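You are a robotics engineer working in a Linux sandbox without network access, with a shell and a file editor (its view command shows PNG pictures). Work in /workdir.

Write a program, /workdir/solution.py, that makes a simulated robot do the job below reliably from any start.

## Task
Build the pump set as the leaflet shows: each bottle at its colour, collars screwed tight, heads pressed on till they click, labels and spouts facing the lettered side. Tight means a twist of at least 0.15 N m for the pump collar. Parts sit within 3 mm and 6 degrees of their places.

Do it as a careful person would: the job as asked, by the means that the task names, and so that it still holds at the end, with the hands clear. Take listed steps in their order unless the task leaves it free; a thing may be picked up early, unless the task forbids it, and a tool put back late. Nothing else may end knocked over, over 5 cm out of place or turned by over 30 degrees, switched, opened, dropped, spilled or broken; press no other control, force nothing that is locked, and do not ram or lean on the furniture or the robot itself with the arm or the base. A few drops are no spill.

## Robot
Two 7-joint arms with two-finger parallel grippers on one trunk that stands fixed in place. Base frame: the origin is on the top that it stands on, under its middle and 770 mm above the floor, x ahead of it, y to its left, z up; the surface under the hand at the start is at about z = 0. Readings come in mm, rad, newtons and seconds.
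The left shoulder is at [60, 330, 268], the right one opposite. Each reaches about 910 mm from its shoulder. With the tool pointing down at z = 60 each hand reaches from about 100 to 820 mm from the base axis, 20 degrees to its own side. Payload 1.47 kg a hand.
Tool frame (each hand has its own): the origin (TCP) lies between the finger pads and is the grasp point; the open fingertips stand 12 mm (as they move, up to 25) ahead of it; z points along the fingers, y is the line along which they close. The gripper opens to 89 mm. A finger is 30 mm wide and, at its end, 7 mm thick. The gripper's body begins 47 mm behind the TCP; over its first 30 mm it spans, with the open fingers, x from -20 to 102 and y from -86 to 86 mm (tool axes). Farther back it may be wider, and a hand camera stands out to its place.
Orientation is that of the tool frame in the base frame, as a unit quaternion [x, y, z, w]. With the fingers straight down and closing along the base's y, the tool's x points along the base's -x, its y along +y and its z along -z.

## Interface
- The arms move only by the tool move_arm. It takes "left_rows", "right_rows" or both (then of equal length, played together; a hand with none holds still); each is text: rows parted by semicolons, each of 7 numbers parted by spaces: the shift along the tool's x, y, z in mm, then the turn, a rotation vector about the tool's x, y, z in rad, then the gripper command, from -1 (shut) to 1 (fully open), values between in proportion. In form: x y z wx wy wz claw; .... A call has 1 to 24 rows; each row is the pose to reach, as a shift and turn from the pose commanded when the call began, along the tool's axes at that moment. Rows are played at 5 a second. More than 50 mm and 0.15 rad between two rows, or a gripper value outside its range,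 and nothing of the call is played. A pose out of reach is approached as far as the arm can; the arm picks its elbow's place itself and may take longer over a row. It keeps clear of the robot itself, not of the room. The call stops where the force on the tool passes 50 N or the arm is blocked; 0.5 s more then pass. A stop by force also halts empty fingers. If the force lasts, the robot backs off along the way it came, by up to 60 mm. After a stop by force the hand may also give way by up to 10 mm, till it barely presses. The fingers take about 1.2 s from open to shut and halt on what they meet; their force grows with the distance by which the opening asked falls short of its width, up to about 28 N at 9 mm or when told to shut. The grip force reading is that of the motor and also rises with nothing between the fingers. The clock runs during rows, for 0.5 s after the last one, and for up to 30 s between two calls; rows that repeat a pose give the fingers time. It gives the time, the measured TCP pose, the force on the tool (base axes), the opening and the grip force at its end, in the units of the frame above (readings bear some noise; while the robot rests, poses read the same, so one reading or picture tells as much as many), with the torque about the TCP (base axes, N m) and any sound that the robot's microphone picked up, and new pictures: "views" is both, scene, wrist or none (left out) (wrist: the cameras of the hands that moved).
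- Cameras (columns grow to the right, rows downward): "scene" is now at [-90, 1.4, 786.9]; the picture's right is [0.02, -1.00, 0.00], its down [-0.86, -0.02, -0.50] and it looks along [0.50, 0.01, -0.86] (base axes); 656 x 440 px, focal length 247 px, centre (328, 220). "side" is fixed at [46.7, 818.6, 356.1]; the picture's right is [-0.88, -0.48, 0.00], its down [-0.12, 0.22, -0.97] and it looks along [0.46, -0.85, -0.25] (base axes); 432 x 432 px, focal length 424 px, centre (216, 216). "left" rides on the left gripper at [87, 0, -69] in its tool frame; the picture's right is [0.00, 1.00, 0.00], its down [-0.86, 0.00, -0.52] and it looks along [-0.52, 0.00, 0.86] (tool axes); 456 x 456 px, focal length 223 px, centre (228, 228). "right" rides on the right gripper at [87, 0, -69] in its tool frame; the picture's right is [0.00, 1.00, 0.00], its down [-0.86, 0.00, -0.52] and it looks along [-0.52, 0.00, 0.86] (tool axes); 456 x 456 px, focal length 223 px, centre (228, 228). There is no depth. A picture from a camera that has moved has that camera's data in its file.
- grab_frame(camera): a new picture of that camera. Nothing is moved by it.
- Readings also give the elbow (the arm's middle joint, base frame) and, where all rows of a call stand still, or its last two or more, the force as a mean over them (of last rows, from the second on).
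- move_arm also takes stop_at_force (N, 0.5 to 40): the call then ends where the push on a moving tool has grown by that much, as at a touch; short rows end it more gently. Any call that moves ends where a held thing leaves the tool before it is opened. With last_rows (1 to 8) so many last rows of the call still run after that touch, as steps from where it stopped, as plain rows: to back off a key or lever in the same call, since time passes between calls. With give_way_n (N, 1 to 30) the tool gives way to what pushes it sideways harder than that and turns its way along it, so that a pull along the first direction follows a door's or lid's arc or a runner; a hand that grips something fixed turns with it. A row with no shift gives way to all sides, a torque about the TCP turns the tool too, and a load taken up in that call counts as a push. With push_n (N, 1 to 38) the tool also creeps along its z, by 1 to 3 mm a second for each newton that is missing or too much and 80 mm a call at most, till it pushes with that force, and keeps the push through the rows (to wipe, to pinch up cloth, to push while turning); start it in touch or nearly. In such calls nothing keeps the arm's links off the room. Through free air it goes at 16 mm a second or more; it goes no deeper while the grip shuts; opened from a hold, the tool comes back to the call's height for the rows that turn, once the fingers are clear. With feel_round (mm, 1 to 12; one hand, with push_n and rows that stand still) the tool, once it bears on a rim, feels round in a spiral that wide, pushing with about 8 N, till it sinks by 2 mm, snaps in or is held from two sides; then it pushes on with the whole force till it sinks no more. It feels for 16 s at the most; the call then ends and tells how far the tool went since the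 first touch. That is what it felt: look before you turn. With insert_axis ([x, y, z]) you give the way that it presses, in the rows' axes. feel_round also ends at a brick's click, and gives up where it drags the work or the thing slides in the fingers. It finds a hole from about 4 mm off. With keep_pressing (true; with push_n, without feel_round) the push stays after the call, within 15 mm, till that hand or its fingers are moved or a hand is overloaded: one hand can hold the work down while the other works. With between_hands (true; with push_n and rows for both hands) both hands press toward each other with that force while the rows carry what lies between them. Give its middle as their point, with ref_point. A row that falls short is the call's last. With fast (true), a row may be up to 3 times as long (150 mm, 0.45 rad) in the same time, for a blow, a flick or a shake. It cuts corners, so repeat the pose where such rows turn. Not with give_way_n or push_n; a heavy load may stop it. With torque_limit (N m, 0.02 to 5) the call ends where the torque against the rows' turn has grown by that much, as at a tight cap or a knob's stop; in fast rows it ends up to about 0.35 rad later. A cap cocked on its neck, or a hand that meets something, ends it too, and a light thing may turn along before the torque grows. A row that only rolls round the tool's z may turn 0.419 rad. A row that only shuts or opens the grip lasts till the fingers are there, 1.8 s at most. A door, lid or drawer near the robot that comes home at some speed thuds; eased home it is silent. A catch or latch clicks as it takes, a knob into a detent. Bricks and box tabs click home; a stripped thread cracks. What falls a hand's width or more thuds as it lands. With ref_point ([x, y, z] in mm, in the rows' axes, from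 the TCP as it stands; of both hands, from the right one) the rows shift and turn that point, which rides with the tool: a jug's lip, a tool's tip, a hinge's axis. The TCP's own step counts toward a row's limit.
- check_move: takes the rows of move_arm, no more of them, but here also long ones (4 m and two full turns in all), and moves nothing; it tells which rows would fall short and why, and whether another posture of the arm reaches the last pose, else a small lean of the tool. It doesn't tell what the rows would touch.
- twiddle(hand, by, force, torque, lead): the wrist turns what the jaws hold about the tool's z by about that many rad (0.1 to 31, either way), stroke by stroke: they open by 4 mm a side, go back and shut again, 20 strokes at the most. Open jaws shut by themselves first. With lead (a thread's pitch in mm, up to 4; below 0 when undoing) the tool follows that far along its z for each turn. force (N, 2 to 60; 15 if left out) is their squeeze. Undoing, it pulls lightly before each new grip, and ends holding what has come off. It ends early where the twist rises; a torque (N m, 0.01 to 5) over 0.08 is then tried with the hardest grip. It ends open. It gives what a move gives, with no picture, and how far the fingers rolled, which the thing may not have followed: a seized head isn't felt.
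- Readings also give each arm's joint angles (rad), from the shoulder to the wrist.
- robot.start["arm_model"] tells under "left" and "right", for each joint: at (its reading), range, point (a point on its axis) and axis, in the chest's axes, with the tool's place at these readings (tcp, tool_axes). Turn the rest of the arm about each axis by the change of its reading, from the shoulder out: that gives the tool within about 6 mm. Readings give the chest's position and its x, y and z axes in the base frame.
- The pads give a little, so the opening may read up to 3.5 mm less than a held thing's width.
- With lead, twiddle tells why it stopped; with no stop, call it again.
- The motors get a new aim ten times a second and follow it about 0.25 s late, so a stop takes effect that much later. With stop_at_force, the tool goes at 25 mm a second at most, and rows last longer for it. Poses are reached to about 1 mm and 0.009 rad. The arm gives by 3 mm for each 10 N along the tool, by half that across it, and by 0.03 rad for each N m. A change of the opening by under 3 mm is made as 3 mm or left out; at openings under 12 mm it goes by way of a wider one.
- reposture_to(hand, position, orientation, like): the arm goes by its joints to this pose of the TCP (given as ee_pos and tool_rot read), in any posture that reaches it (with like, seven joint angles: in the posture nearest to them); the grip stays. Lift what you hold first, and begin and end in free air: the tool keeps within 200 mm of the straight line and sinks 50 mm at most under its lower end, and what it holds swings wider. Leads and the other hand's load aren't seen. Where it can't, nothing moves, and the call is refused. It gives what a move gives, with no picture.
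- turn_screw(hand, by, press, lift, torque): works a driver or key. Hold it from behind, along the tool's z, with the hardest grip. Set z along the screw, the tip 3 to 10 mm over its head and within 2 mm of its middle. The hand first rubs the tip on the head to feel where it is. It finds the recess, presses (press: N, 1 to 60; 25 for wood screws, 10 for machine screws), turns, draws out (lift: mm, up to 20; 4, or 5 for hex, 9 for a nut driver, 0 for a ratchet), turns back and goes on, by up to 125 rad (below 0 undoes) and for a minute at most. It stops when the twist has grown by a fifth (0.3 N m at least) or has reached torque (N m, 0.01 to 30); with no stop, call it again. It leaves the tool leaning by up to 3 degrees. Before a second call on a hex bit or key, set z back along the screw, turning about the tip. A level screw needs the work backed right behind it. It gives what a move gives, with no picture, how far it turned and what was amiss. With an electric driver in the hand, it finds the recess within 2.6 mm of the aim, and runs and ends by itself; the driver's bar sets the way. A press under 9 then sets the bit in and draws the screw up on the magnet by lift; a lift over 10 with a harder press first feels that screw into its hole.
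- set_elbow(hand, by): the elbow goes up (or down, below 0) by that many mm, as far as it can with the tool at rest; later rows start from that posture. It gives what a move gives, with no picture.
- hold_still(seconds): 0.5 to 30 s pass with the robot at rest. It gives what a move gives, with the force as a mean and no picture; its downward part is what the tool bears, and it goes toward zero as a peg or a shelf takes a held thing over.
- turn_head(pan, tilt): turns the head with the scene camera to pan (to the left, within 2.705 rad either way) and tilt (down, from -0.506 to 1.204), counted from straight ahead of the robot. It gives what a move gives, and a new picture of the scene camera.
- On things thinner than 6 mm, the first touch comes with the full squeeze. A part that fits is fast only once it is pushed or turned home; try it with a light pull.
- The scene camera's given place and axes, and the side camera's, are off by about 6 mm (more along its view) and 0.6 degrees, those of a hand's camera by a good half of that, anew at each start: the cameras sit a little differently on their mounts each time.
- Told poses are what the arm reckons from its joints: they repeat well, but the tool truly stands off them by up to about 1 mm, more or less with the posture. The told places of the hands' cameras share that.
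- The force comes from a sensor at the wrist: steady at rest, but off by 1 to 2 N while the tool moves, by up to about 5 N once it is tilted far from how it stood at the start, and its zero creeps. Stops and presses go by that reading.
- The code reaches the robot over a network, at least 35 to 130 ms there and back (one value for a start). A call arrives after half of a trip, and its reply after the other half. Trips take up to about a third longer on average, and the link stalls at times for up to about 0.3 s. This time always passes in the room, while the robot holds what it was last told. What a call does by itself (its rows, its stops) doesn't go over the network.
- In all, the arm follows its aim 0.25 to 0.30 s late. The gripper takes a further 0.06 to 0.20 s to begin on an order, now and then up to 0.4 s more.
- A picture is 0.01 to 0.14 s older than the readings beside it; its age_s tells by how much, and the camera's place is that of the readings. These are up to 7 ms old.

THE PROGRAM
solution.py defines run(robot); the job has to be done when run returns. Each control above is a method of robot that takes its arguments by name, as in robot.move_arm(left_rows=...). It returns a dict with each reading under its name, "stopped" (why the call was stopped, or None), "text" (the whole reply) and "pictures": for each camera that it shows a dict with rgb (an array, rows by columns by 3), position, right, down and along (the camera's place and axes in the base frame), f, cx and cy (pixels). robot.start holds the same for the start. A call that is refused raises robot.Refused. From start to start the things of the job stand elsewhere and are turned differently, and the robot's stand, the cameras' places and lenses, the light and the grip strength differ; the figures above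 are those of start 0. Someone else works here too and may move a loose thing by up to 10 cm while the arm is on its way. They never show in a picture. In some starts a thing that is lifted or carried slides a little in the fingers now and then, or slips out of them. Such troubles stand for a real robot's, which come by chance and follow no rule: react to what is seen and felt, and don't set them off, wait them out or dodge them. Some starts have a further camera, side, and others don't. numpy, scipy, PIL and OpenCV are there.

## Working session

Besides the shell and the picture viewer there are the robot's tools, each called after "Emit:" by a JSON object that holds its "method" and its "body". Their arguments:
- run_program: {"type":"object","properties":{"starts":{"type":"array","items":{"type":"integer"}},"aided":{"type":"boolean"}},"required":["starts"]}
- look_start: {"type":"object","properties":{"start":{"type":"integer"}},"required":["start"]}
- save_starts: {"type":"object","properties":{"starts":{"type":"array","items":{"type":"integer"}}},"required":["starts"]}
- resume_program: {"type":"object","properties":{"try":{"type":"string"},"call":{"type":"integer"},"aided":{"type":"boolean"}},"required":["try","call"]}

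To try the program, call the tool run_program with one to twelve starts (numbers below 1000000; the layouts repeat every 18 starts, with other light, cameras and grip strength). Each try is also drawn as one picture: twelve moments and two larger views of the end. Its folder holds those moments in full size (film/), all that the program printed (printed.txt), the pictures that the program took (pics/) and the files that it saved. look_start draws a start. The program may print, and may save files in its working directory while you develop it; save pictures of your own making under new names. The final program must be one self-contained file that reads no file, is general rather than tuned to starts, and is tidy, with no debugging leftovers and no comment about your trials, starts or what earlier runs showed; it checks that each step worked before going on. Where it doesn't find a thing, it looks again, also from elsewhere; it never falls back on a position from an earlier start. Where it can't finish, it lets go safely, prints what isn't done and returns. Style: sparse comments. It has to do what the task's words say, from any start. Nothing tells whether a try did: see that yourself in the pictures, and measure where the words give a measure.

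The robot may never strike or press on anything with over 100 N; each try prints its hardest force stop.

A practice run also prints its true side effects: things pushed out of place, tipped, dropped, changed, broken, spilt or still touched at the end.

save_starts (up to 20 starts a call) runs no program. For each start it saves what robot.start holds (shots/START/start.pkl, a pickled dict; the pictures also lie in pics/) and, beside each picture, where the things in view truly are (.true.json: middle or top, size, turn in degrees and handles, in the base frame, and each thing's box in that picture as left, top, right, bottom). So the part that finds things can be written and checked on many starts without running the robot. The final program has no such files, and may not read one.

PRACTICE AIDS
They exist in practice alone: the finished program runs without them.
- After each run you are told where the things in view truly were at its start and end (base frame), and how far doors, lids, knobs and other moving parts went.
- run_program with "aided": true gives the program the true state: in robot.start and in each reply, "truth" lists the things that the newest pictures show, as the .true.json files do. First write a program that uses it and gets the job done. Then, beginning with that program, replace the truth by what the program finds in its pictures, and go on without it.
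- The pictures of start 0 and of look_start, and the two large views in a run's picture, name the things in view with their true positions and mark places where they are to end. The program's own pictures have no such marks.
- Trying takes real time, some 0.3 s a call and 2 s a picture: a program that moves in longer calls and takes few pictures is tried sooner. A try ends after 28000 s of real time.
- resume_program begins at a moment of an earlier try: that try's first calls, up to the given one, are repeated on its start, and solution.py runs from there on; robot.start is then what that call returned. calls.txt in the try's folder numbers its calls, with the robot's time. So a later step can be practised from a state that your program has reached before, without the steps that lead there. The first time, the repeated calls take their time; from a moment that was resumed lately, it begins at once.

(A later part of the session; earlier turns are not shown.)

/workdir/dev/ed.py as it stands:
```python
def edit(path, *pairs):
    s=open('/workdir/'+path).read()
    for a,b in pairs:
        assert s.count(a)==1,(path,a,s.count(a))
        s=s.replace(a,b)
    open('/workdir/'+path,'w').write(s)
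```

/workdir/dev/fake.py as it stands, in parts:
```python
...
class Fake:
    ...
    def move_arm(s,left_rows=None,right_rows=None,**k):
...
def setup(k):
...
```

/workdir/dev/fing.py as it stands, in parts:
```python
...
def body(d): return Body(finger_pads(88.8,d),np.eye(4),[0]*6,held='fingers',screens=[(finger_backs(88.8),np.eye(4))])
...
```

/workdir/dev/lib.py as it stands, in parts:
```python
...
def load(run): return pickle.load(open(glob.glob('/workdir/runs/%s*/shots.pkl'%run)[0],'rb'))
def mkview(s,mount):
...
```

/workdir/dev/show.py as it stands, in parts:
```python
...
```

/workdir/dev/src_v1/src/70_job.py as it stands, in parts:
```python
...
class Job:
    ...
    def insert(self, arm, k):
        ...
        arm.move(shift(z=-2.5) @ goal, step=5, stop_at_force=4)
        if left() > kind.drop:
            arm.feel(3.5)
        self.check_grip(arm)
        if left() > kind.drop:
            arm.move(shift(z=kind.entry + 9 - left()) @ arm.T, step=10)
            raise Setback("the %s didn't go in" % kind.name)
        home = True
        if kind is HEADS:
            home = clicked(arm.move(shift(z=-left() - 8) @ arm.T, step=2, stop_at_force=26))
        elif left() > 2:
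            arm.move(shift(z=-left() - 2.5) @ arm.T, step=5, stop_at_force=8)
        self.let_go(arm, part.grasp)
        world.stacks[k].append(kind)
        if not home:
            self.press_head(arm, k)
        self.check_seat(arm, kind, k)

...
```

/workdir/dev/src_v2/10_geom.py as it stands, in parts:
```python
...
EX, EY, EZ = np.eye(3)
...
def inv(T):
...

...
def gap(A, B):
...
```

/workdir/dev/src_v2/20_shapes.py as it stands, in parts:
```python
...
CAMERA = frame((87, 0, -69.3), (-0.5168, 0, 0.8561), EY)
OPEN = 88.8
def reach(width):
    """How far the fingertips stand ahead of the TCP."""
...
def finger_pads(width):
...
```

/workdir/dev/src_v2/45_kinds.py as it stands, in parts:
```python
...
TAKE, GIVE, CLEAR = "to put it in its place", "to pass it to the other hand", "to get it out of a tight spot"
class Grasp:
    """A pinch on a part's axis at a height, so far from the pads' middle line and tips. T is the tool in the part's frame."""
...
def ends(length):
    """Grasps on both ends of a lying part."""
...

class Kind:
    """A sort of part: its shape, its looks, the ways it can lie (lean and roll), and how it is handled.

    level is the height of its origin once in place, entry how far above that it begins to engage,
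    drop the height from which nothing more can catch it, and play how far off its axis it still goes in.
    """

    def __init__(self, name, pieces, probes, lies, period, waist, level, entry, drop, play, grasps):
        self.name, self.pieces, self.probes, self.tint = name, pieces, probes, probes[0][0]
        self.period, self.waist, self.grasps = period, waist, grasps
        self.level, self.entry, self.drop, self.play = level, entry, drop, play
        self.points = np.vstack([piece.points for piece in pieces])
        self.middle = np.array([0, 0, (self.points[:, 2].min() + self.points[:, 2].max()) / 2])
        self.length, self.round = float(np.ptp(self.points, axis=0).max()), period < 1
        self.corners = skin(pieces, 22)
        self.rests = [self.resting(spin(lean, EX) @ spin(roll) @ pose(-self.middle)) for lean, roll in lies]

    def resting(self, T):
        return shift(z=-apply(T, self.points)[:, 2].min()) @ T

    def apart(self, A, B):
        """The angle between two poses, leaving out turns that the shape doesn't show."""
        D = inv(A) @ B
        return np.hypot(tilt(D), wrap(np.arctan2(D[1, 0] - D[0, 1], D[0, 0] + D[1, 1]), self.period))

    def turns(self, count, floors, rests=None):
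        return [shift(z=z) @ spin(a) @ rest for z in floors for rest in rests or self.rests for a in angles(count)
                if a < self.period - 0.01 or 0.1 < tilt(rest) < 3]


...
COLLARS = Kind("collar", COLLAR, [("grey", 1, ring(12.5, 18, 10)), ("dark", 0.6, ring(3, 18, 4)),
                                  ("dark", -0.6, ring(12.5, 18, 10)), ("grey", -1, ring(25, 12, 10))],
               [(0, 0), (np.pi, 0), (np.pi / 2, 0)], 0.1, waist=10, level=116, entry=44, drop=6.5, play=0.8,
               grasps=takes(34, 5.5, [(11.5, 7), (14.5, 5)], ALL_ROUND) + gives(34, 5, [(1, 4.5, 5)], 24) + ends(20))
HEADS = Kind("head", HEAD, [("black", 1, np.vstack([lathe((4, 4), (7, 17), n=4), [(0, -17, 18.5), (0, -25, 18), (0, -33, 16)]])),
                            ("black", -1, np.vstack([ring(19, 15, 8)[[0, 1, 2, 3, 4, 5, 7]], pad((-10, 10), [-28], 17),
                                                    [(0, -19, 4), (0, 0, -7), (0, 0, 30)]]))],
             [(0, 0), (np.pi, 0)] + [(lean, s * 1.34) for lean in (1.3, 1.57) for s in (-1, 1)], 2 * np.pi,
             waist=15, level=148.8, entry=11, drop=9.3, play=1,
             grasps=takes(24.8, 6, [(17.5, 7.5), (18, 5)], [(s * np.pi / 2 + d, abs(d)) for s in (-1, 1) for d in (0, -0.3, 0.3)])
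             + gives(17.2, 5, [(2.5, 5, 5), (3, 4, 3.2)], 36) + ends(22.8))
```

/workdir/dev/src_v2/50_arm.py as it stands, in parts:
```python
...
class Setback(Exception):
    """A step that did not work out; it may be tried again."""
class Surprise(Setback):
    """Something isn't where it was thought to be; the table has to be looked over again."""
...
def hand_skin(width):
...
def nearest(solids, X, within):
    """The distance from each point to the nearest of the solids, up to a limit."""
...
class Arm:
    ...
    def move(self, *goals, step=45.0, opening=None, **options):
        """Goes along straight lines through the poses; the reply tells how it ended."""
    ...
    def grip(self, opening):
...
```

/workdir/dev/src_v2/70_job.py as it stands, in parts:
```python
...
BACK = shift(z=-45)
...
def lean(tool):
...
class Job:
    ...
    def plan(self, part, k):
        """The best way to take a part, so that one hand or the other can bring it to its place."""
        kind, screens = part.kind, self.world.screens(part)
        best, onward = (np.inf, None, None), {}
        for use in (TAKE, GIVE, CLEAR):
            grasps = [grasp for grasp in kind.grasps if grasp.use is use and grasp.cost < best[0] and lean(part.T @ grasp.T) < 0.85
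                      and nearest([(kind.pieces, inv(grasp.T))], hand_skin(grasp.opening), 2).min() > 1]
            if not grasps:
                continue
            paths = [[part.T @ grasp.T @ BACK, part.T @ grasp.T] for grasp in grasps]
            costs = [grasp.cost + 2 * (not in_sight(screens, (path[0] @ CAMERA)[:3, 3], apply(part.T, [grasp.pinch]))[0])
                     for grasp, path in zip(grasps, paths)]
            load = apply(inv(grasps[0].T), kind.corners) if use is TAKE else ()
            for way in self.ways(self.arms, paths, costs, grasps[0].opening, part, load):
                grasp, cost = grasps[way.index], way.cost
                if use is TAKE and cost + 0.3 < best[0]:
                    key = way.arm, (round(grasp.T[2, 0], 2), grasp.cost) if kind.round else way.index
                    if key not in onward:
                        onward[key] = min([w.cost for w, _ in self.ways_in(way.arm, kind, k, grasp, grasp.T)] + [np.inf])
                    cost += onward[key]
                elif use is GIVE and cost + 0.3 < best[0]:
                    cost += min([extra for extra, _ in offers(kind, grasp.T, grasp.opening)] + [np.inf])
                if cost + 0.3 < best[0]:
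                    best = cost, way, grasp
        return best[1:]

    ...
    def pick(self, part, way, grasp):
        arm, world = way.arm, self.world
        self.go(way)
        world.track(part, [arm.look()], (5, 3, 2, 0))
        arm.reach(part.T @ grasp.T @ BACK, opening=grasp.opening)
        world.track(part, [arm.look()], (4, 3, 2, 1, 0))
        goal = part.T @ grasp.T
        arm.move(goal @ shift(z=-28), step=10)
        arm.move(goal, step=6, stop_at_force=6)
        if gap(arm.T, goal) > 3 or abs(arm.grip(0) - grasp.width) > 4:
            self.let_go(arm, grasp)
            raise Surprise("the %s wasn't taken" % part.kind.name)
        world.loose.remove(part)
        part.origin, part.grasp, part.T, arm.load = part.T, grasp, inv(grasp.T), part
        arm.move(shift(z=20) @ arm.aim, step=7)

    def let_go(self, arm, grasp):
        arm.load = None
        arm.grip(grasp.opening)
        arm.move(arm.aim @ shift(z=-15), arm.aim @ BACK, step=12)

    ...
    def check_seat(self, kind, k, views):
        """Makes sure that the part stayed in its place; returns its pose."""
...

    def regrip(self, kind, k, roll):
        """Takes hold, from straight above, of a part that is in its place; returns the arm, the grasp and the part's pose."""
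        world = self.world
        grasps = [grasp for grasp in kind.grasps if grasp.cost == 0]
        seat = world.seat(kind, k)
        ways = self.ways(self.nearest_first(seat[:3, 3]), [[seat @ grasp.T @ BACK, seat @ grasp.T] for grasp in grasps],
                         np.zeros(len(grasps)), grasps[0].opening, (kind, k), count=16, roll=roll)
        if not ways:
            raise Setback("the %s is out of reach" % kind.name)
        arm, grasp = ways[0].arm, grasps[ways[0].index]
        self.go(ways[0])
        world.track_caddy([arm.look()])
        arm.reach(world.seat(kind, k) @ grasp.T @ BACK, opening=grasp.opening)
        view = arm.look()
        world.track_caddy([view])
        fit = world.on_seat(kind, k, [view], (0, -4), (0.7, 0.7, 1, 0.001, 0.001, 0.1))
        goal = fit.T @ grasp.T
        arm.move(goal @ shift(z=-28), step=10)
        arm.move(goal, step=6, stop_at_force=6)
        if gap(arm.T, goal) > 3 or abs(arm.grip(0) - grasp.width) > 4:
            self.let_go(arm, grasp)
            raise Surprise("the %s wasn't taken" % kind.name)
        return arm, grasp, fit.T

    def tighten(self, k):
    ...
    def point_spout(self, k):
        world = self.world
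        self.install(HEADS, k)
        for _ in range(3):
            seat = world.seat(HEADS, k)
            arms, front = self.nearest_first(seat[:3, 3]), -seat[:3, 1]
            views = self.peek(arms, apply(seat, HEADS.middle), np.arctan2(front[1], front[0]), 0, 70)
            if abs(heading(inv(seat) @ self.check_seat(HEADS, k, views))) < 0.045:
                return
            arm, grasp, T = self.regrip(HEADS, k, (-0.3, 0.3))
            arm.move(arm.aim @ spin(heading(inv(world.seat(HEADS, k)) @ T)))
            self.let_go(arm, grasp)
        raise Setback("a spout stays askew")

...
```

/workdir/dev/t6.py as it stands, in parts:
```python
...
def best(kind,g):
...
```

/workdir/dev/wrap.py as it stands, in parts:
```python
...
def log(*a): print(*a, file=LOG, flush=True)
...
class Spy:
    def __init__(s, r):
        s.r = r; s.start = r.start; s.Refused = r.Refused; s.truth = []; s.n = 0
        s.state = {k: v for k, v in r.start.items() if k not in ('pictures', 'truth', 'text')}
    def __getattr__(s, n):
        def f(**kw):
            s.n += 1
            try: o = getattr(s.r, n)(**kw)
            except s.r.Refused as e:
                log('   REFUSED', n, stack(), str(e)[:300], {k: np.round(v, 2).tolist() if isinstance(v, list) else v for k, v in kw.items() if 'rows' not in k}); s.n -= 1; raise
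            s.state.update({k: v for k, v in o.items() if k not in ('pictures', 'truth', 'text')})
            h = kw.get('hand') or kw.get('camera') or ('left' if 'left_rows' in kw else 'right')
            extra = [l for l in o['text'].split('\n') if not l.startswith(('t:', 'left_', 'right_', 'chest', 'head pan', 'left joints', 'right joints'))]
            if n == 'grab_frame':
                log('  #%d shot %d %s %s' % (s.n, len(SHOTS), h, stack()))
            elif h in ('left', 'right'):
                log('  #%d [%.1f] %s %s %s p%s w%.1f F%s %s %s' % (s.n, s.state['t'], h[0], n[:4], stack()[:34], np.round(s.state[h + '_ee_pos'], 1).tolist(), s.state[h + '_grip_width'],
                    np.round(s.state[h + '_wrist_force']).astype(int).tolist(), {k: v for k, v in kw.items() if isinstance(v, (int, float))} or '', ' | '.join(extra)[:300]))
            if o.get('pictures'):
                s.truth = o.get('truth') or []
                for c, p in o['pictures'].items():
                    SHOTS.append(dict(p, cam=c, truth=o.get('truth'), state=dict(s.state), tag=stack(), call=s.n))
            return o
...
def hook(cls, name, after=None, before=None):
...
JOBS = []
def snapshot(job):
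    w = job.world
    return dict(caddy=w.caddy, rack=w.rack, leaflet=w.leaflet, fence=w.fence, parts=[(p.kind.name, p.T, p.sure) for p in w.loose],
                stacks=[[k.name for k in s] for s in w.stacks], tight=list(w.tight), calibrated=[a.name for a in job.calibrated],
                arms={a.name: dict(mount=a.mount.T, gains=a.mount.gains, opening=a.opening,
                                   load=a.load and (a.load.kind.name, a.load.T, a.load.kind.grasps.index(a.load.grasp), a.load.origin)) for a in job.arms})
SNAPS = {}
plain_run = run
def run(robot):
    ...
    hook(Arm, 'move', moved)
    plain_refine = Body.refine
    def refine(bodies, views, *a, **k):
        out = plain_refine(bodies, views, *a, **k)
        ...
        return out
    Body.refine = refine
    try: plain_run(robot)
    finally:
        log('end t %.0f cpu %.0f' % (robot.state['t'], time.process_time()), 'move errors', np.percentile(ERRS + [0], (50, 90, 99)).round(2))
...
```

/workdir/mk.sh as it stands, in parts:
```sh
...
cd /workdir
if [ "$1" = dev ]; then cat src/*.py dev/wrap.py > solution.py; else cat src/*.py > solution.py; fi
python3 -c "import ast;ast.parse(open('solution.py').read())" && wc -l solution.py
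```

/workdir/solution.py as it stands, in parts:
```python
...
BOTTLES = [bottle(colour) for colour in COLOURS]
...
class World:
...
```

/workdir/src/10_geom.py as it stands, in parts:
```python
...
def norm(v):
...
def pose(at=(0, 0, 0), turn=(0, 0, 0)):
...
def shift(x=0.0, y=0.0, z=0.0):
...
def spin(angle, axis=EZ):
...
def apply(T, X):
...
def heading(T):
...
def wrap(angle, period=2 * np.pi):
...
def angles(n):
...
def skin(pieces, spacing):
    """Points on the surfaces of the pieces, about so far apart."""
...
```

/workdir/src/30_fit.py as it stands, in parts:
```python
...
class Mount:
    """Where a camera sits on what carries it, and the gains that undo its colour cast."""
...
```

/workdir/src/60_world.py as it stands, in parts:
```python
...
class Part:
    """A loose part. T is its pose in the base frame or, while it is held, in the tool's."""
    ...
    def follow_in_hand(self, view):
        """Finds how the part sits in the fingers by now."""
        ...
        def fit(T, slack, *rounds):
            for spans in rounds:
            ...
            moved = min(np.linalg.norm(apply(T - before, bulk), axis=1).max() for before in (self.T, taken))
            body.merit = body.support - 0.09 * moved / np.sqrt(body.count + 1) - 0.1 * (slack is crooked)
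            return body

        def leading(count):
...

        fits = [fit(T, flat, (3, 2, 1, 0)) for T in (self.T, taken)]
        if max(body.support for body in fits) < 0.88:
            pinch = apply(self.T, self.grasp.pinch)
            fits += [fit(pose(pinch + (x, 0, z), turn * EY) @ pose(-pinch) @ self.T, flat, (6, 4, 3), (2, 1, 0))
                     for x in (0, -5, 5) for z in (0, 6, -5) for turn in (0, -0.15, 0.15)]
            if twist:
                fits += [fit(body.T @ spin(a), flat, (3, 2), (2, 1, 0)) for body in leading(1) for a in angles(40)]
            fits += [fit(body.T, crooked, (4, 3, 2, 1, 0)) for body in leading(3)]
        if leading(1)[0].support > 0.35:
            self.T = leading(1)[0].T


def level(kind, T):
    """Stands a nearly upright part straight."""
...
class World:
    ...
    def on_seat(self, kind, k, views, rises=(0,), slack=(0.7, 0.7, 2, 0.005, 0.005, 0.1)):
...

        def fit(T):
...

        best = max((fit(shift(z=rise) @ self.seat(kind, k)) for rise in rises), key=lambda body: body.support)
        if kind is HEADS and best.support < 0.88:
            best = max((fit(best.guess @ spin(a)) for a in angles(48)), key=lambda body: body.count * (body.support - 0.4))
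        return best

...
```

```bash
cd /workdir/dev; python3 - <<'EOF'
from ed import edit
edit('src/60_world.py',('        if kind is HEADS and best.support < 0.88:\n','        if kind is HEADS:\n'))
EOF
cat > h2.py <<'EOF'
from lib import *
import copy
cases=[c for c in pickle.load(open('loads2.pkl','rb')) if c['kind']=='head']
half=int(sys.argv[1]); rng=np.random.default_rng(half)
for c in cases[half::2]:
    mt=Mount(CAMERA); mt.T=c['mount']; v=mkview(c['shot'],mt); line=''
    g0=HEADS.grasps[c['grasp']]
    for e in (0,0.1,-0.2,0.35,-0.6,1.5,3.1):
        g=copy.copy(g0); g.T=spin(-e)@g0.T
        p=Part(HEADS,inv(g.T),[],True); p.grasp=g; t=time.time(); p.follow_in_hand(v)
        line+=' %5.1f/%4.0f'%(norm(apply(p.T,c['mid'])-c['true']),np.degrees(heading(inv(c['T'])@p.T)))
    print(c['run'][:3],c['run'][9:],c['call'],g0.use[3:7],line,'%.1fs'%(time.time()-t),flush=True)
EOF
export OMP_NUM_THREADS=1 OPENBLAS_NUM_THREADS=1; python3 h2.py 0 > h2a.txt & python3 h2.py 1 > h2b.txt; wait; cat h2a.txt
```

```text
017 1 330 put     2.1/  -7   2.9/   7   2.0/  -7   2.1/   7  14.0/ -61  14.6/  66  14.2/ -61 1.6s
017 1 351 put     0.5/  -0   1.6/   0   0.5/   0   1.0/  -0   1.1/   0   0.5/   0   0.9/  -0 1.6s
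017 1 391 pass    1.1/  -1   0.7/  -1   1.1/  -1  11.3/  44   2.3/  -1  15.4/  60  26.8/ 145 1.5s
017 1 399 pass    0.8/   0   1.1/  -0   0.8/  -0  10.6/  44   0.8/  -1  18.5/  68  26.8/ 144 1.5s
017 1 407 pass    1.1/   0   0.7/   0   1.1/   0  11.9/  44   0.9/   0  18.8/  71  26.9/ 146 1.5s
017 1 422 put     1.2/  -0   1.5/  -0   1.1/  -0   5.8/  21   1.3/  -0  14.3/  59  30.0/-180 1.5s
017 5 355 put     1.6/  -0   1.6/   0   1.5/  -0   1.5/  -0   1.4/  -0  14.5/  57   1.5/  -0 1.5s
017 5 378 put     0.7/   0   1.3/   0   1.4/   0   1.0/   0   0.9/   0   0.9/   0  25.3/ 135 1.6s
017 5 402 put     1.2/   0   1.2/  -0   0.6/  -0   0.6/  -0   0.6/  -0  23.7/ 115  24.2/ 118 1.3s
019 0 385 put     1.0/   0   1.4/  -0   1.3/  -1   1.4/  -1   1.3/  -1   1.3/  -1   1.4/  -1 1.3s
019 0 406 put     1.4/  -0   2.0/  -0   3.2/  -1   1.7/  -1   1.7/  -1   1.7/  -1  25.6/ 135 1.4s
019 0 440 pass    1.2/  -2   1.2/  -2   1.8/  -1   1.2/  -3  11.7/ -46   1.4/  -2  24.1/-114 1.4s
019 0 455 put     0.8/   3   0.8/   4   2.5/   5   2.9/   5   2.7/   4  18.9/  91  26.0/-174 1.4s
019 2 419 put     1.8/  -0   1.8/   0   0.6/  -0   0.6/  -0   0.6/  -0  14.1/  59   0.6/  -0 1.2s
019 2 472 pass    1.6/   0   1.9/   0   1.9/   0   1.6/   0   1.9/  -2  21.6/ 113  25.3/-165 1.3s
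019 2 487 put     0.4/   0   0.4/   0   0.5/  -0   0.5/  -0   0.5/  -0   0.5/  -0   0.5/  -0 1.4s
019 2 554 put     0.7/  -0   0.9/   0   1.2/  -0   0.4/  -0   0.4/  -0   0.4/  -0  23.5/ 118 1.6s
019 4 338 put     0.5/  -0   0.3/  -0   0.7/  -0   7.4/  30   0.4/  -0   0.5/  -0  19.0/ -84 1.6s
019 4 378 put     1.4/   0   1.6/   0   1.6/   0   1.3/   0   1.3/   0   1.3/   0  25.8/ 128 1.3s
019 4 439 pass    0.7/  -6   0.6/  -6   0.7/  -6   0.6/  -7   0.7/  -6   0.7/  -6   0.6/  -6 1.6s
019 4 453 put     1.0/   0   1.6/   0   1.0/   0  17.0/  70   1.7/   0  19.8/  86   1.4/  -0 1.4s
019 9 332 put     1.2/   0   1.2/   0   1.4/   0   2.2/   0   1.2/   0   1.4/   0   1.3/   0 1.6s
019 9 367 pass    1.0/  -0   1.1/   6   3.1/  18   4.2/  20  10.4/ -45  18.3/  85  27.3/ 178 1.4s
019 9 380 put     1.2/  -0   1.2/   0   0.8/  -0   1.1/   0   1.4/   0   2.0/   0   1.3/  -0 1.5s
019 9 419 pass    4.1/ -10   9.5/   9   4.5/ -11  10.8/   9   9.1/ -14  26.1/ 115  26.8/ 122 1.5s
019 9 433 put     0.9/  -0   0.8/  -0   0.9/  -0   0.9/  -0  10.5/ -43   0.8/  -0  27.3/ 179 1.3s
019 9 442 put     1.2/  -0   1.1/  -0   1.2/  -0   1.1/  -0  15.9/ -66   0.9/  -0  15.5/ -66 1.4s
023 43 433 put     1.9/   0   2.1/   0   1.1/   0   1.1/   0   1.0/   0   1.0/   0   1.1/   0 1.4s
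023 43 467 pass    2.2/  -0   2.2/  -0   3.2/  -0   3.2/   2   2.1/   0  25.8/ 144  25.7/ 154 1.3s
023 43 484 put     1.3/  -0   1.3/   0   1.4/   0   2.4/   0   1.7/   0   1.6/   0   1.9/   0 1.5s
023 43 512 put     2.4/   0   1.2/   0   2.9/   0   1.3/   0   1.3/   0  24.4/ 114  26.5/ 139 1.6s
023 44 363 put     1.3/   0   3.1/   0   3.7/  -0   3.8/  -0   3.2/   0  14.2/  68   3.1/  -0 1.5s
023 44 383 put     3.0/   0   2.9/  -0   1.9/   0   2.8/  -0   1.9/  -1  17.7/  83   2.7/  -0 1.5s
023 44 407 put     0.6/  -0   0.6/   0   1.8/  -0   2.7/  -0   2.2/  -0  14.8/  67   2.6/  -0 1.5s
023 47 427 put     1.8/  -0   1.5/  -0   1.3/  -0   2.9/   0   2.0/  -0  23.4/ 114  24.4/ 120 1.5s
023 47 454 put     1.5/   0   1.5/   0   1.5/   0   1.5/   0   1.5/   0   1.5/   0   1.5/   0 1.2s
023 47 533 put     1.6/  14   1.4/  14   1.7/  14   1.2/  14   1.7/  14   2.9/  15  28.2/-161 1.1s
023 48 312 put     0.6/  -0   0.6/   0   0.6/  -0   0.4/   0   0.4/   0  14.4/  64   0.4/   0 1.2s
023 48 341 put     0.8/  -0   0.8/   0   0.6/  -0   0.8/   0   0.7/   0  15.0/  68   0.7/   0 1.1s
023 48 410 pass    0.9/  -0   0.9/  -0   0.9/  -0   0.9/  -0   0.9/  -0   1.1/  -1   1.0/  -1 1.3s
023 48 426 put     0.7/  -0   0.7/   0   1.1/   0   1.0/  -0  13.9/ -58  17.8/  81  16.8/ -73 1.2s
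023 52 356 put     0.6/  -0   1.8/  -0   6.5/  -1   0.8/  -0   3.2/  -1   0.7/  -0   0.8/  -0 1.1s
023 52 380 put     0.5/   0   1.0/   0   0.7/  -0   1.1/  -0   0.5/  -0   0.6/  -0   0.7/  -0 1.2s
023 52 400 put     0.7/   0   0.7/  -0   0.7/  -0   1.1/  -0   0.7/  -0   0.8/  -0  26.2/-179 1.1s
023 53 374 put     1.1/  -0   1.1/   0   0.9/   0   1.2/   0   8.4/ -37  15.1/  65   1.0/   0 1.1s
023 53 395 put     0.6/   0   1.7/   1   1.0/   1   1.0/   1   0.9/   0   1.2/   1   1.0/   0 1.2s
023 53 434 put     1.4/  -0   1.5/   0   0.7/  -0   1.6/  -0   1.4/  -0  22.2/  98  27.1/-143 1.1s
```

```bash
cd /workdir/dev; python3 - <<'EOF'
from ed import edit
edit('src/60_world.py',('''            body.merit = body.support - 0.09 * moved / np.sqrt(body.count + 1) - 0.1 * (slack is crooked)
''','''            evidence = (body.support - 0.4) * (body.count / 80 if twist else 1)
            body.merit = evidence - 0.09 * moved / np.sqrt(body.count + 1) - 0.1 * (slack is crooked)
'''),
('''        if max(body.support for body in fits) < 0.88:
            pinch = apply(self.T, self.grasp.pinch)
            fits += [fit(pose(pinch + (x, 0, z), turn * EY) @ pose(-pinch) @ self.T, flat, (6, 4, 3), (2, 1, 0))
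                     for x in (0, -5, 5) for z in (0, 6, -5) for turn in (0, -0.15, 0.15)]
            if twist:
                fits += [fit(body.T @ spin(a), flat, (3, 2), (2, 1, 0)) for body in leading(1) for a in angles(40)]
''','''        if twist:
            fits += [fit(self.T @ spin(a), flat, (3, 2, 1, 0)) for a in angles(48)]
        if leading(1)[0].support < 0.88:
            pinch = apply(self.T, self.grasp.pinch)
            fits += [fit(pose(pinch + (x, 0, z), turn * EY) @ pose(-pinch) @ T, flat, (6, 4, 3), (2, 1, 0))
                     for T in [self.T] + [body.guess for body in leading(1) if twist]
                     for x in (0, -5, 5) for z in (0, 6, -5) for turn in (0, -0.15, 0.15)]
'''))
EOF
export OMP_NUM_THREADS=1 OPENBLAS_NUM_THREADS=1; python3 h2.py 0 > h2a.txt & python3 h2.py 1 > h2b.txt; wait; cat h2a.txt
```

```text
017 1 330 put     2.9/   7   2.9/   7   2.0/  -7   2.1/   8   2.0/  -7  20.4/  98  27.6/-179 1.7s
017 1 351 put     0.5/  -0   0.5/  -0   0.5/  -0   0.5/   0   0.5/  -0   0.5/   0   0.5/   0 0.6s
017 1 391 pass    1.1/  -1   1.1/  -1   1.1/  -1   1.1/  -1   1.1/  -1   1.1/  -1   1.1/  -1 0.6s
017 1 399 pass    0.8/   0   0.9/   0   0.8/  -0   0.8/   0   0.8/  -0   0.9/   0   0.9/   0 0.6s
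017 1 407 pass    1.1/   0   1.1/   0   1.1/   0   1.1/   0   1.1/   0   1.1/   0   1.1/   0 0.5s
017 1 422 put     1.4/  -0   1.2/  -0   0.9/  -1   5.8/  21   1.2/  -0  16.9/  70  29.0/-178 1.6s
017 5 355 put     1.6/  -0   1.6/  -0   1.6/  -0   1.6/  -0   1.6/  -0   1.6/   0   1.6/  -0 0.7s
017 5 378 put     0.7/   0   0.7/   0   0.7/   0   0.7/  -0   0.7/   0   0.7/   0   0.7/   0 0.7s
017 5 402 put     1.2/   0   1.2/  -0   1.2/   0   1.2/   0   1.2/   0   1.2/   0   1.2/  -0 0.7s
019 0 385 put     1.0/   0   1.1/   0   1.0/   0   1.1/  -0   1.0/   0   1.0/   0   1.1/  -0 0.7s
019 0 406 put     1.4/  -0   1.4/  -0   1.4/  -0   1.4/  -0   1.4/  -0   1.4/  -0   1.4/  -0 1.9s
019 0 440 pass    1.4/  -2   1.4/  -2   1.0/  -1   1.2/  -4   0.9/  -1   1.0/  -1   1.2/  -4 1.9s
019 0 455 put     1.9/   0   1.9/   0   1.7/   0   1.9/   0   9.0/ -31  18.9/  90  28.3/-177 1.9s
019 2 419 put     1.8/   0   1.8/   0   1.9/  -0   1.8/   0   1.9/  -0   1.8/   0   1.8/   0 0.6s
019 2 472 pass    1.9/   0   1.3/   0   1.2/  -0   1.3/  -0   1.2/  -0   1.2/  -0   1.3/  -0 0.6s
019 2 487 put     0.4/  -0   0.4/  -0   0.4/  -0   0.4/  -0   0.4/  -0   0.4/  -0   0.4/  -0 0.7s
019 2 554 put     0.7/  -0   0.7/  -0   0.7/  -0   0.7/  -0   0.7/  -0   0.7/  -0   0.7/  -0 0.6s
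019 4 338 put     0.5/  -0   0.5/  -0   0.5/  -0   0.5/  -0   0.5/  -0   0.5/  -0   0.5/  -0 1.9s
019 4 378 put     1.4/   0   1.4/   0   1.4/  -0   1.4/   0   1.4/  -0   1.4/  -0   1.4/   0 0.7s
019 4 439 pass    0.7/  -6   0.7/  -6   0.7/  -6   0.7/  -6   0.3/  -7   0.7/  -6   0.7/  -6 1.9s
019 4 453 put     1.0/   0   1.0/   0   1.1/  -0   1.1/   0   1.1/  -0   1.1/  -0   1.1/   0 0.6s
019 9 332 put     1.2/   0   1.2/   0   1.2/  -0   1.2/   0   1.2/  -0   1.2/  -0   1.2/   0 0.6s
019 9 367 pass    1.0/  -0   0.9/   2   0.8/   2   4.2/  20  10.9/ -42  18.2/  86  27.3/ 178 1.5s
019 9 380 put     1.2/  -0   1.2/  -0   1.2/  -0   1.2/  -0   1.2/  -0   1.2/  -0   1.2/  -0 0.7s
019 9 419 pass    7.0/  -5  10.3/   8   6.0/ -11  10.3/   7  10.8/ -41  22.8/  87  28.5/ 176 1.5s
019 9 433 put     0.8/  -0   0.8/  -0   0.9/  -0   8.8/  34  11.8/ -51  17.1/  73  24.0/-180 1.8s
019 9 442 put     1.1/  -0   1.1/  -0   1.2/  -0   1.2/  -0   7.9/ -30  13.0/  53  29.4/ 178 2.0s
023 43 433 put     1.9/   0   1.9/  -0   1.9/   0   1.9/  -0   1.9/   0   1.9/   0   1.9/  -0 0.7s
023 43 467 pass    3.2/  -0   1.8/   0   3.2/  -0   2.9/   0   2.9/  -0   2.9/   0  26.3/-170 1.7s
023 43 484 put     1.3/  -0   1.3/  -0   1.3/   0   1.3/  -0   1.3/   0   1.3/   0   1.3/  -0 0.7s
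023 43 512 put     2.4/   0   2.4/   0   2.4/   0   2.4/   0   2.4/   0   2.4/   0   2.4/   0 0.7s
023 44 363 put     1.3/   0   1.3/  -0   1.3/  -0   1.3/  -0   1.3/  -0   1.3/  -0   1.2/   0 0.6s
023 44 383 put     1.9/  -0   1.8/  -1   1.9/   0   1.9/   0   1.9/   0   1.9/   0  26.2/-160 1.7s
023 44 407 put     0.6/  -0   0.5/  -1   0.5/  -1   0.5/  -1   0.5/  -1   0.5/  -1   0.5/  -1 0.6s
023 47 427 put     1.8/  -0   1.8/  -0   1.8/  -0   1.8/  -0   1.8/  -0   1.8/   0   1.8/  -0 0.6s
023 47 454 put     1.3/  -0   1.2/  -1   1.2/  -1   1.2/  -1   1.2/  -1   1.2/  -1   1.2/  -1 0.6s
023 47 533 put     1.3/  14   1.4/  14   1.3/  14   1.4/  14   1.3/  14   1.3/  14   1.4/  14 0.6s
023 48 312 put     0.6/  -0   0.6/  -0   0.6/  -0   0.6/  -0   0.6/  -0   0.6/  -0   0.6/  -0 0.8s
023 48 341 put     0.8/  -0   0.8/   0   0.9/  -0   0.8/   0   0.9/  -0   0.9/  -0   0.8/   0 0.7s
023 48 410 pass    0.9/  -0   0.9/  -0   0.9/  -0   0.9/  -0   0.9/  -0   0.9/  -0   0.9/  -0 2.1s
023 48 426 put     0.7/  -0   0.7/   0   0.7/  -0   0.7/  -0   0.7/  -0   0.7/   0   0.7/  -0 0.6s
023 52 356 put     1.6/   0   1.5/  -0   1.5/  -0   1.0/  -0   1.5/  -0   1.5/  -0   1.0/  -0 1.9s
023 52 380 put     0.5/   0   0.5/  -0   0.5/   0   0.5/  -0   0.5/   0   0.5/   0   0.5/  -0 0.6s
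023 52 400 put     0.7/   0   0.7/  -0   0.6/   0   3.0/   0   0.7/  -0   3.0/   0   3.0/   0 2.0s
023 53 374 put     1.1/  -0   1.1/   0   1.1/   0   1.1/   0   1.1/  -0   1.1/   0  27.7/ 178 2.0s
023 53 395 put     0.9/   0   0.9/   0   0.9/   0   0.9/   0   0.9/   0   0.9/   0   0.9/   0 0.7s
023 53 434 put     1.4/  -0   1.5/   0   1.4/   0   1.5/   0   1.4/   0   1.4/   0   1.5/   0 0.9s
```

```bash
cd /workdir/dev; python3 - <<'EOF'
from ed import edit
edit('src/45_kinds.py',('''class Kind:
''','''def edges(width, height, inset):
    """Narrow grasps from the top with the pads' edges, for a part that stands close by something."""
    return [Grasp(CLEAR, width, 3, height, spin(azimuth) @ spin(pitch, EY), aside, inset, 9)
            for azimuth, side in itertools.product(angles(24), (-1, 1)) for pitch, aside in ((0, 11 * side), (0.15 * side, 11 * side))]


class Kind:
'''))
EOF
cat > g1.py <<'EOF'
from lib import *
for g in COLLARS.grasps[:5]+edges(34,11.5,7)[:4]:
    X=apply(g.T,hand_skin(g.opening)); pads=apply(g.T,skin(finger_pads(g.width),2))
    print(g.T[:3,3].round(1),g.T[:3,2].round(2),'low',X[:,2].min().round(1),'pads x',pads[:,0].min().round(),pads[:,0].max().round())
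EOF
python3 g1.py
```

```text
[ 0.   0.  29.3] [ 0.  0. -1.] low 5.8 pads x -16.0 16.0
[-0.5  0.  29.7] [ 0.25  0.   -0.97] low 3.7 pads x -19.0 20.0
[ 0.5  0.  29.7] [-0.25  0.   -0.97] low 3.6 pads x -20.0 19.0
[-1.5  0.  31. ] [ 0.48  0.   -0.88] low 4.1 pads x -21.0 23.0
[ 1.5  0.  31. ] [-0.48  0.   -0.88] low 3.7 pads x -23.0 21.0
[-11.    0.   29.3] [ 0.  0. -1.] low 5.2 pads x -27.0 5.0
[-13.5   0.   27.5] [ 0.15  0.   -0.99] low 1.7 pads x -31.0 6.0
[11.   0.  29.3] [ 0.  0. -1.] low 5.2 pads x -5.0 27.0
[13.5  0.  27.5] [-0.15  0.   -0.99] low 1.7 pads x -6.0 31.0
```

```bash
cd /workdir/dev; python3 - <<'EOF'
from ed import edit
edit('src/45_kinds.py',('''def edges(width, height, inset):
    """Narrow grasps from the top with the pads' edges, for a part that stands close by something."""
    return [Grasp(CLEAR, width, 3, height, spin(azimuth) @ spin(pitch, EY), aside, inset, 9)
            for azimuth, side in itertools.product(angles(24), (-1, 1)) for pitch, aside in ((0, 11 * side), (0.15 * side, 11 * side))]
''','''def edges(width, height):
    """Narrow grasps from the top that lean away from something close by."""
    return [Grasp(CLEAR, width, 3, height, spin(azimuth) @ spin(side * pitch, EY), side * aside, 5, 14)
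            for azimuth in angles(24) for side in (-1, 1) for pitch, aside in ((0.25, 7), (0.4, 4))]
'''),
 ('+ ends(20))','+ ends(20)\n               + edges(34, 14.5))'),('+ ends(22.8))','+ ends(22.8) + edges(24.8, 18))'))
edit('src/70_job.py',('''        for use in (TAKE, GIVE, CLEAR):
            grasps = [grasp for grasp in kind.grasps if grasp.use is use and grasp.cost < best[0] and lean(part.T @ grasp.T) < 0.85
                      and nearest([(kind.pieces, inv(grasp.T))], hand_skin(grasp.opening), 2).min() > 1]
''','''        for (use, opening), grasps in itertools.groupby(kind.grasps, lambda grasp: (grasp.use, grasp.opening)):
            grasps = [grasp for grasp in grasps if grasp.cost < best[0] and lean(part.T @ grasp.T) < 0.85
                      and nearest([(kind.pieces, inv(grasp.T))], hand_skin(opening), 2).min() > 1]
'''),('paths, costs, grasps[0].opening, part, load)','paths, costs, opening, part, load)'),
('''    def regrip(self, kind, k, roll):
        """Takes hold, from straight above, of a part that is in its place; returns the arm, the grasp and the part's pose."""
        world = self.world
        grasps = [grasp for grasp in kind.grasps if grasp.cost == 0]
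        seat = world.seat(kind, k)
''','''    def regrip(self, kind, k, roll, askew=0.0):
        """Takes hold, from straight above, of a part that is in its place; returns the arm, the grasp and the part's pose."""
        world = self.world
        grasps = [grasp for grasp in kind.grasps if grasp.cost == 0]
        seat = world.seat(kind, k) @ spin(askew)
'''),
('''        arm.reach(world.seat(kind, k) @ grasp.T @ BACK, opening=grasp.opening)
''','''        arm.reach(world.seat(kind, k) @ spin(askew) @ grasp.T @ BACK, opening=grasp.opening)
'''),
('''        goal = fit.T @ grasp.T
        arm.move(goal @ shift(z=-28), step=10)
        arm.move(goal, step=6, stop_at_force=6)
        if gap(arm.T, goal) > 3 or abs(arm.grip(0) - grasp.width) > 4:
            self.let_go(arm, grasp)
            raise Surprise("the %s wasn't taken" % kind.name)
        return arm, grasp, fit.T
''','''        if abs(heading(inv(seat) @ fit.T)) > 0.3:
            raise Setback("the %s isn't turned as it seemed" % kind.name)
        self.take(arm, kind, grasp, fit.T)
        return arm, grasp, fit.T
'''),
('''        goal = part.T @ grasp.T
        arm.move(goal @ shift(z=-28), step=10)
        arm.move(goal, step=6, stop_at_force=6)
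        if gap(arm.T, goal) > 3 or abs(arm.grip(0) - grasp.width) > 4:
            self.let_go(arm, grasp)
            raise Surprise("the %s wasn't taken" % part.kind.name)
        world.loose.remove(part)
''','''        self.take(arm, part.kind, grasp, part.T)
        world.loose.remove(part)
'''),
('''    def let_go(self, arm, grasp):
''','''    def take(self, arm, kind, grasp, T):
        """Feels its way to a part at that pose and grips it."""
        goal = T @ grasp.T
        arm.move(goal @ shift(z=-28), step=10)
        arm.move(goal, step=6, stop_at_force=6)
        if gap(arm.T, goal) > 3 or abs(arm.grip(0) - grasp.width) > 4:
            self.let_go(arm, grasp)
            raise Surprise("the %s wasn't taken" % kind.name)

    def let_go(self, arm, grasp):
'''),
('''            if abs(heading(inv(seat) @ self.check_seat(HEADS, k, views))) < 0.045:
                return
            arm, grasp, T = self.regrip(HEADS, k, (-0.3, 0.3))
''','''            askew = heading(inv(seat) @ self.check_seat(HEADS, k, views))
            if abs(askew) < 0.045:
                return
            arm, grasp, T = self.regrip(HEADS, k, (0, askew), askew)
'''))
EOF
cat > g2.py <<'EOF'
from fake import *
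r,j=setup(11); w=j.world
for kind in (COLLARS,HEADS):
  for d in (0.5,2,4,7):
    out=[]
    for a in (angles(1) if kind is COLLARS else (0,1.57,-1.57,.7)):
      for x in (-60,0,70):
        R=17 if kind is COLLARS else 12.3
        T=w.rack@shift(x,65-R-d,8)@spin(a); p=Part(kind,T,[],True); w.loose=[p]; t=time.time()
        way,g=j.plan(p,0); out.append('%s%.0f'%(g.use[3:6],way.cost) if way else '-')
    print(kind.name,d,out,flush=True)
EOF
export OMP_NUM_THREADS=1 OPENBLAS_NUM_THREADS=1; python3 g2.py
```

```text
collar 0.5 ['get15', 'get15', 'get16']
collar 2 ['get14', 'get15', 'get16']
collar 4 ['get14', 'get15', 'get16']
collar 7 ['put3', 'put4', 'put5']
head 0.5 ['get17', 'get17', 'get18', '-', '-', '-', '-', '-', '-', '-', '-', '-']
head 2 ['get16', 'get16', 'get17', '-', '-', '-', '-', '-', '-', '-', '-', '-']
head 4 ['get15', 'get15', 'get16', '-', '-', '-', '-', '-', '-', '-', '-', '-']
head 7 ['get14', 'get15', 'get15', '-', '-', '-', '-', '-', '-', '-', '-', '-']
```

```bash
cd /workdir/dev; python3 - <<'EOF'
from ed import edit
edit('src/45_kinds.py',('''def edges(width, height):
    """Narrow grasps from the top that lean away from something close by."""
    return [Grasp(CLEAR, width, 3, height, spin(azimuth) @ spin(side * pitch, EY), side * aside, 5, 14)
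            for azimuth in angles(24) for side in (-1, 1) for pitch, aside in ((0.25, 7), (0.4, 4))]
''','''def pinches(kind, T):
    """Narrow grasps on a part as it lies, which lean away from something close by."""
    X, (x, y, _) = apply(T, skin(kind.pieces, 2)), apply(T, (0, 0, kind.waist))
    found = []
    for azimuth in angles(24):
        middle = pose((x, y, max(X[:, 2].min() + 14.5, X[:, 2].max() - 30)), azimuth * EZ)
        along, across, _ = apply(inv(middle), X).T
        across = across[np.abs(along) < 24]
        turn = inv(T) @ middle @ shift(y=(across.min() + across.max()) / 2)
        found += [Grasp(CLEAR, round(np.ptp(across)), 3, 0, turn @ spin(side * pitch, EY), side * aside, 5, 14)
                  for side in (-1, 1) for pitch, aside in ((0.25, 7), (0.4, 4))]
    return sorted((grasp for grasp in found if grasp.opening < OPEN), key=lambda grasp: grasp.opening)
'''),
 ('+ ends(20)\n               + edges(34, 14.5))','+ ends(20))'),('+ ends(22.8) + edges(24.8, 18))','+ ends(22.8))'))
edit('src/70_job.py',('''        for (use, opening), grasps in itertools.groupby(kind.grasps, lambda grasp: (grasp.use, grasp.opening)):
''','''        known = kind.grasps + pinches(kind, part.T)
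        for (use, opening), grasps in itertools.groupby(known, lambda grasp: (grasp.use, grasp.opening)):
'''))
edit('dev/wrap.py',('a.load.kind.grasps.index(a.load.grasp)','a.load.grasp.T'))
EOF
sed -i 's/for d in (0.5,2,4,7)/for d in (0.5,4,10,20)/; s/(0,1.57,-1.57,.7)/(0,1.57,-1.2,.7)/' g2.py
export OMP_NUM_THREADS=1 OPENBLAS_NUM_THREADS=1; time python3 g2.py
```

```text
collar 0.5 ['get15', 'get15', 'get16']
collar 4 ['get14', 'get15', 'get16']
collar 10 ['put2', 'put2', 'put3']
collar 20 ['put1', 'put1', 'put2']
head 0.5 ['get17', 'get17', 'get19', 'get16', 'get17', 'get17', 'get16', 'get16', 'get18', 'get17', 'get17', 'get19']
head 4 ['get15', 'get15', 'get17', 'get15', 'get15', 'get16', 'get15', 'get15', 'get16', 'get15', 'get16', 'get17']
head 10 ['put5', 'put5', 'put6', 'get14', 'get15', 'get16', 'get14', 'get15', 'get15', 'get14', 'get15', 'get16']
head 20 ['put1', 'put1', 'put2', 'get15', 'get14', 'get15', 'get14', 'get14', 'get15', 'put6', 'put7', 'put5']
real	0m26.320s
user	0m25.947s
sys	0m0.090s
```

```bash
cd /workdir/dev; python3 - <<'EOF'
from ed import edit
edit('dev/wrap.py',('''            s.n += 1
            try:''','''            if s.drop_at is not None and s.n >= s.drop_at:
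                s.drop_at = None
                for arm in JOBS[0].arms:
                    if arm.load:
                        log('** injected drop of', arm.load.kind.name, arm.T[:3, 3].round()); print('** drop', arm.load.kind.name, arm.T[:3, 3].round())
                        s.r.move_arm(**{arm.name + '_rows': '0 0 0 0 0 0 %.3f' % ((arm.width + 12) / 44.5 - 1)}); s.r.move_arm(**{arm.name + '_rows': '0 0 0 0 0 0 -1'}); s.n += 2
            s.n += 1
            try:'''),
('s.truth = []; s.n = 0','s.truth = []; s.n = 0; s.drop_at = None'),
('''    try: plain_run(robot)
''','''    rng = np.random.default_rng(int(robot.start['pictures']['scene']['rgb'].sum()))
    left = dict(FAULTS)
    def chance(name, p):
        if left.get(name, 0) > 0 and rng.random() < p:
            left[name] -= 1; return True
    def picked(o, j, *a):
        if chance('drop', 0.25): robot.drop_at = robot.n + int(rng.choice([0, 0, 1, 2, 3, 4, 6]))
    hook(Job, 'pick', picked)
    def examined(o, j, p):
        if p.kind in BOTTLES and chance('label', 0.25):
            p.T = p.T @ spin(np.pi / 2 * rng.integers(1, 4)); log('** injected label'); print('** label')
    hook(Job, 'examine', examined)
    askew, plain_seat = [0], World.seat
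    World.seat = lambda w, kind, k: plain_seat(w, kind, k) @ spin(askew[0] * (kind is HEADS))
    def inserting(j, arm, k):
        if arm.load.kind is HEADS and chance('spout', 0.3):
            askew[0] = rng.choice([-1, 1]) * rng.choice([0.15, 0.5, 1.0, 2.5]); log('** injected askew', askew); print('** askew', askew)
        elif chance('caddy', 0.05):
            j.world.caddy = shift(*rng.uniform(-60, 60, 2)) @ j.world.caddy; log('** injected caddy'); print('** caddy')
    hook(Job, 'insert', before=inserting)
    hook(Job, 'let_go', lambda *a: askew.__setitem__(0, 0))
    try: plain_run(robot)
'''))
EOF
cat > ../mk.sh <<'EOF'
#!/bin/sh
cd /workdir
if [ "$1" = dev ]; then { cat src/*.py; echo "FAULTS = dict($2)"; cat dev/wrap.py; } > solution.py; else cat src/*.py > solution.py; fi
python3 -c "import ast;ast.parse(open('solution.py').read())" && wc -l solution.py
EOF
export OMP_NUM_THREADS=1 OPENBLAS_NUM_THREADS=1; python3 fake.py 3,6,10 & python3 fake.py 13,14,15; wait; ../mk.sh dev "drop=3, label=1, spout=1, caddy=1"
```

```text
3 13s 225 tL0.9>0.4 pL0.1>0.3 oL2.2>0.5 dR0.5>0.2 dR0.1>0.3 dR0.1>0.4 cR1.1>0.2 cL5.6>0.5 cR1.8>0.6 hR2.1>0.3 hL1.5>0.1 hR2.5>0.6
    short left [13.60289072] [[ 0.6 -0.3  0.2  2.6 -3.  -0.8 -2.2]] ['roll', 'tighten']
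13 18s 236 tL2.4>0.9 pL1.0>1.0 oL3.2>2.4 dL0.5>0.4 dL0.5>1.4 dL1.3>2.0 cR3.4>1.3 cL2.4>0.7 cR1.3>2.5 hR3.8>1.5 hR0.5>0.8 hR1.7>1.4
6 13s 227 tL1.2>0.3 pL0.2>0.2 oLg6.0>1.3>0.5 dR0.1>0.3 dR0.1>0.2 dR0.1>0.2 cR1.6>0.4 cR1.7>0.4 cR0.5>0.3 hR2.3>0.5 hR2.8>0.3 hR2.2>0.3
14 13s 228 tL0.1>0.2 pL0.1>0.5 oLg5.8>2.0>1.1 dR0.1>0.4 dR0.1>0.3 dR0.1>0.3 cR0.5>0.4 cR0.2>0.2 cR1.2>0.2 hR2.5>0.5 hR1.3>0.4 hR3.2>0.6
10 15s 240 tL0.9>0.1 pL0.2>0.3 oL2.6>0.3 dR0.5>0.3 dR0.1>0.3 dR0.1>1.1 cR1.3>0.4 cR2.3>0.6 cR0.7>1.1 hL1.3>0.2 hL0.7>0.3 hRg7.3>2.5>1.3
15 14s 236 tL0.1>0.1 pLg4.2>2.7>1.9 oL3.0>0.3 dR0.5>0.6 dR0.1>0.3 dR0.1>0.3 cR0.1>0.6 cR3.1>0.6 cR4.1>0.6 hR0.9>0.7 hR1.8>0.3 hRg4.2>3.6>1.4
1907 solution.py
```

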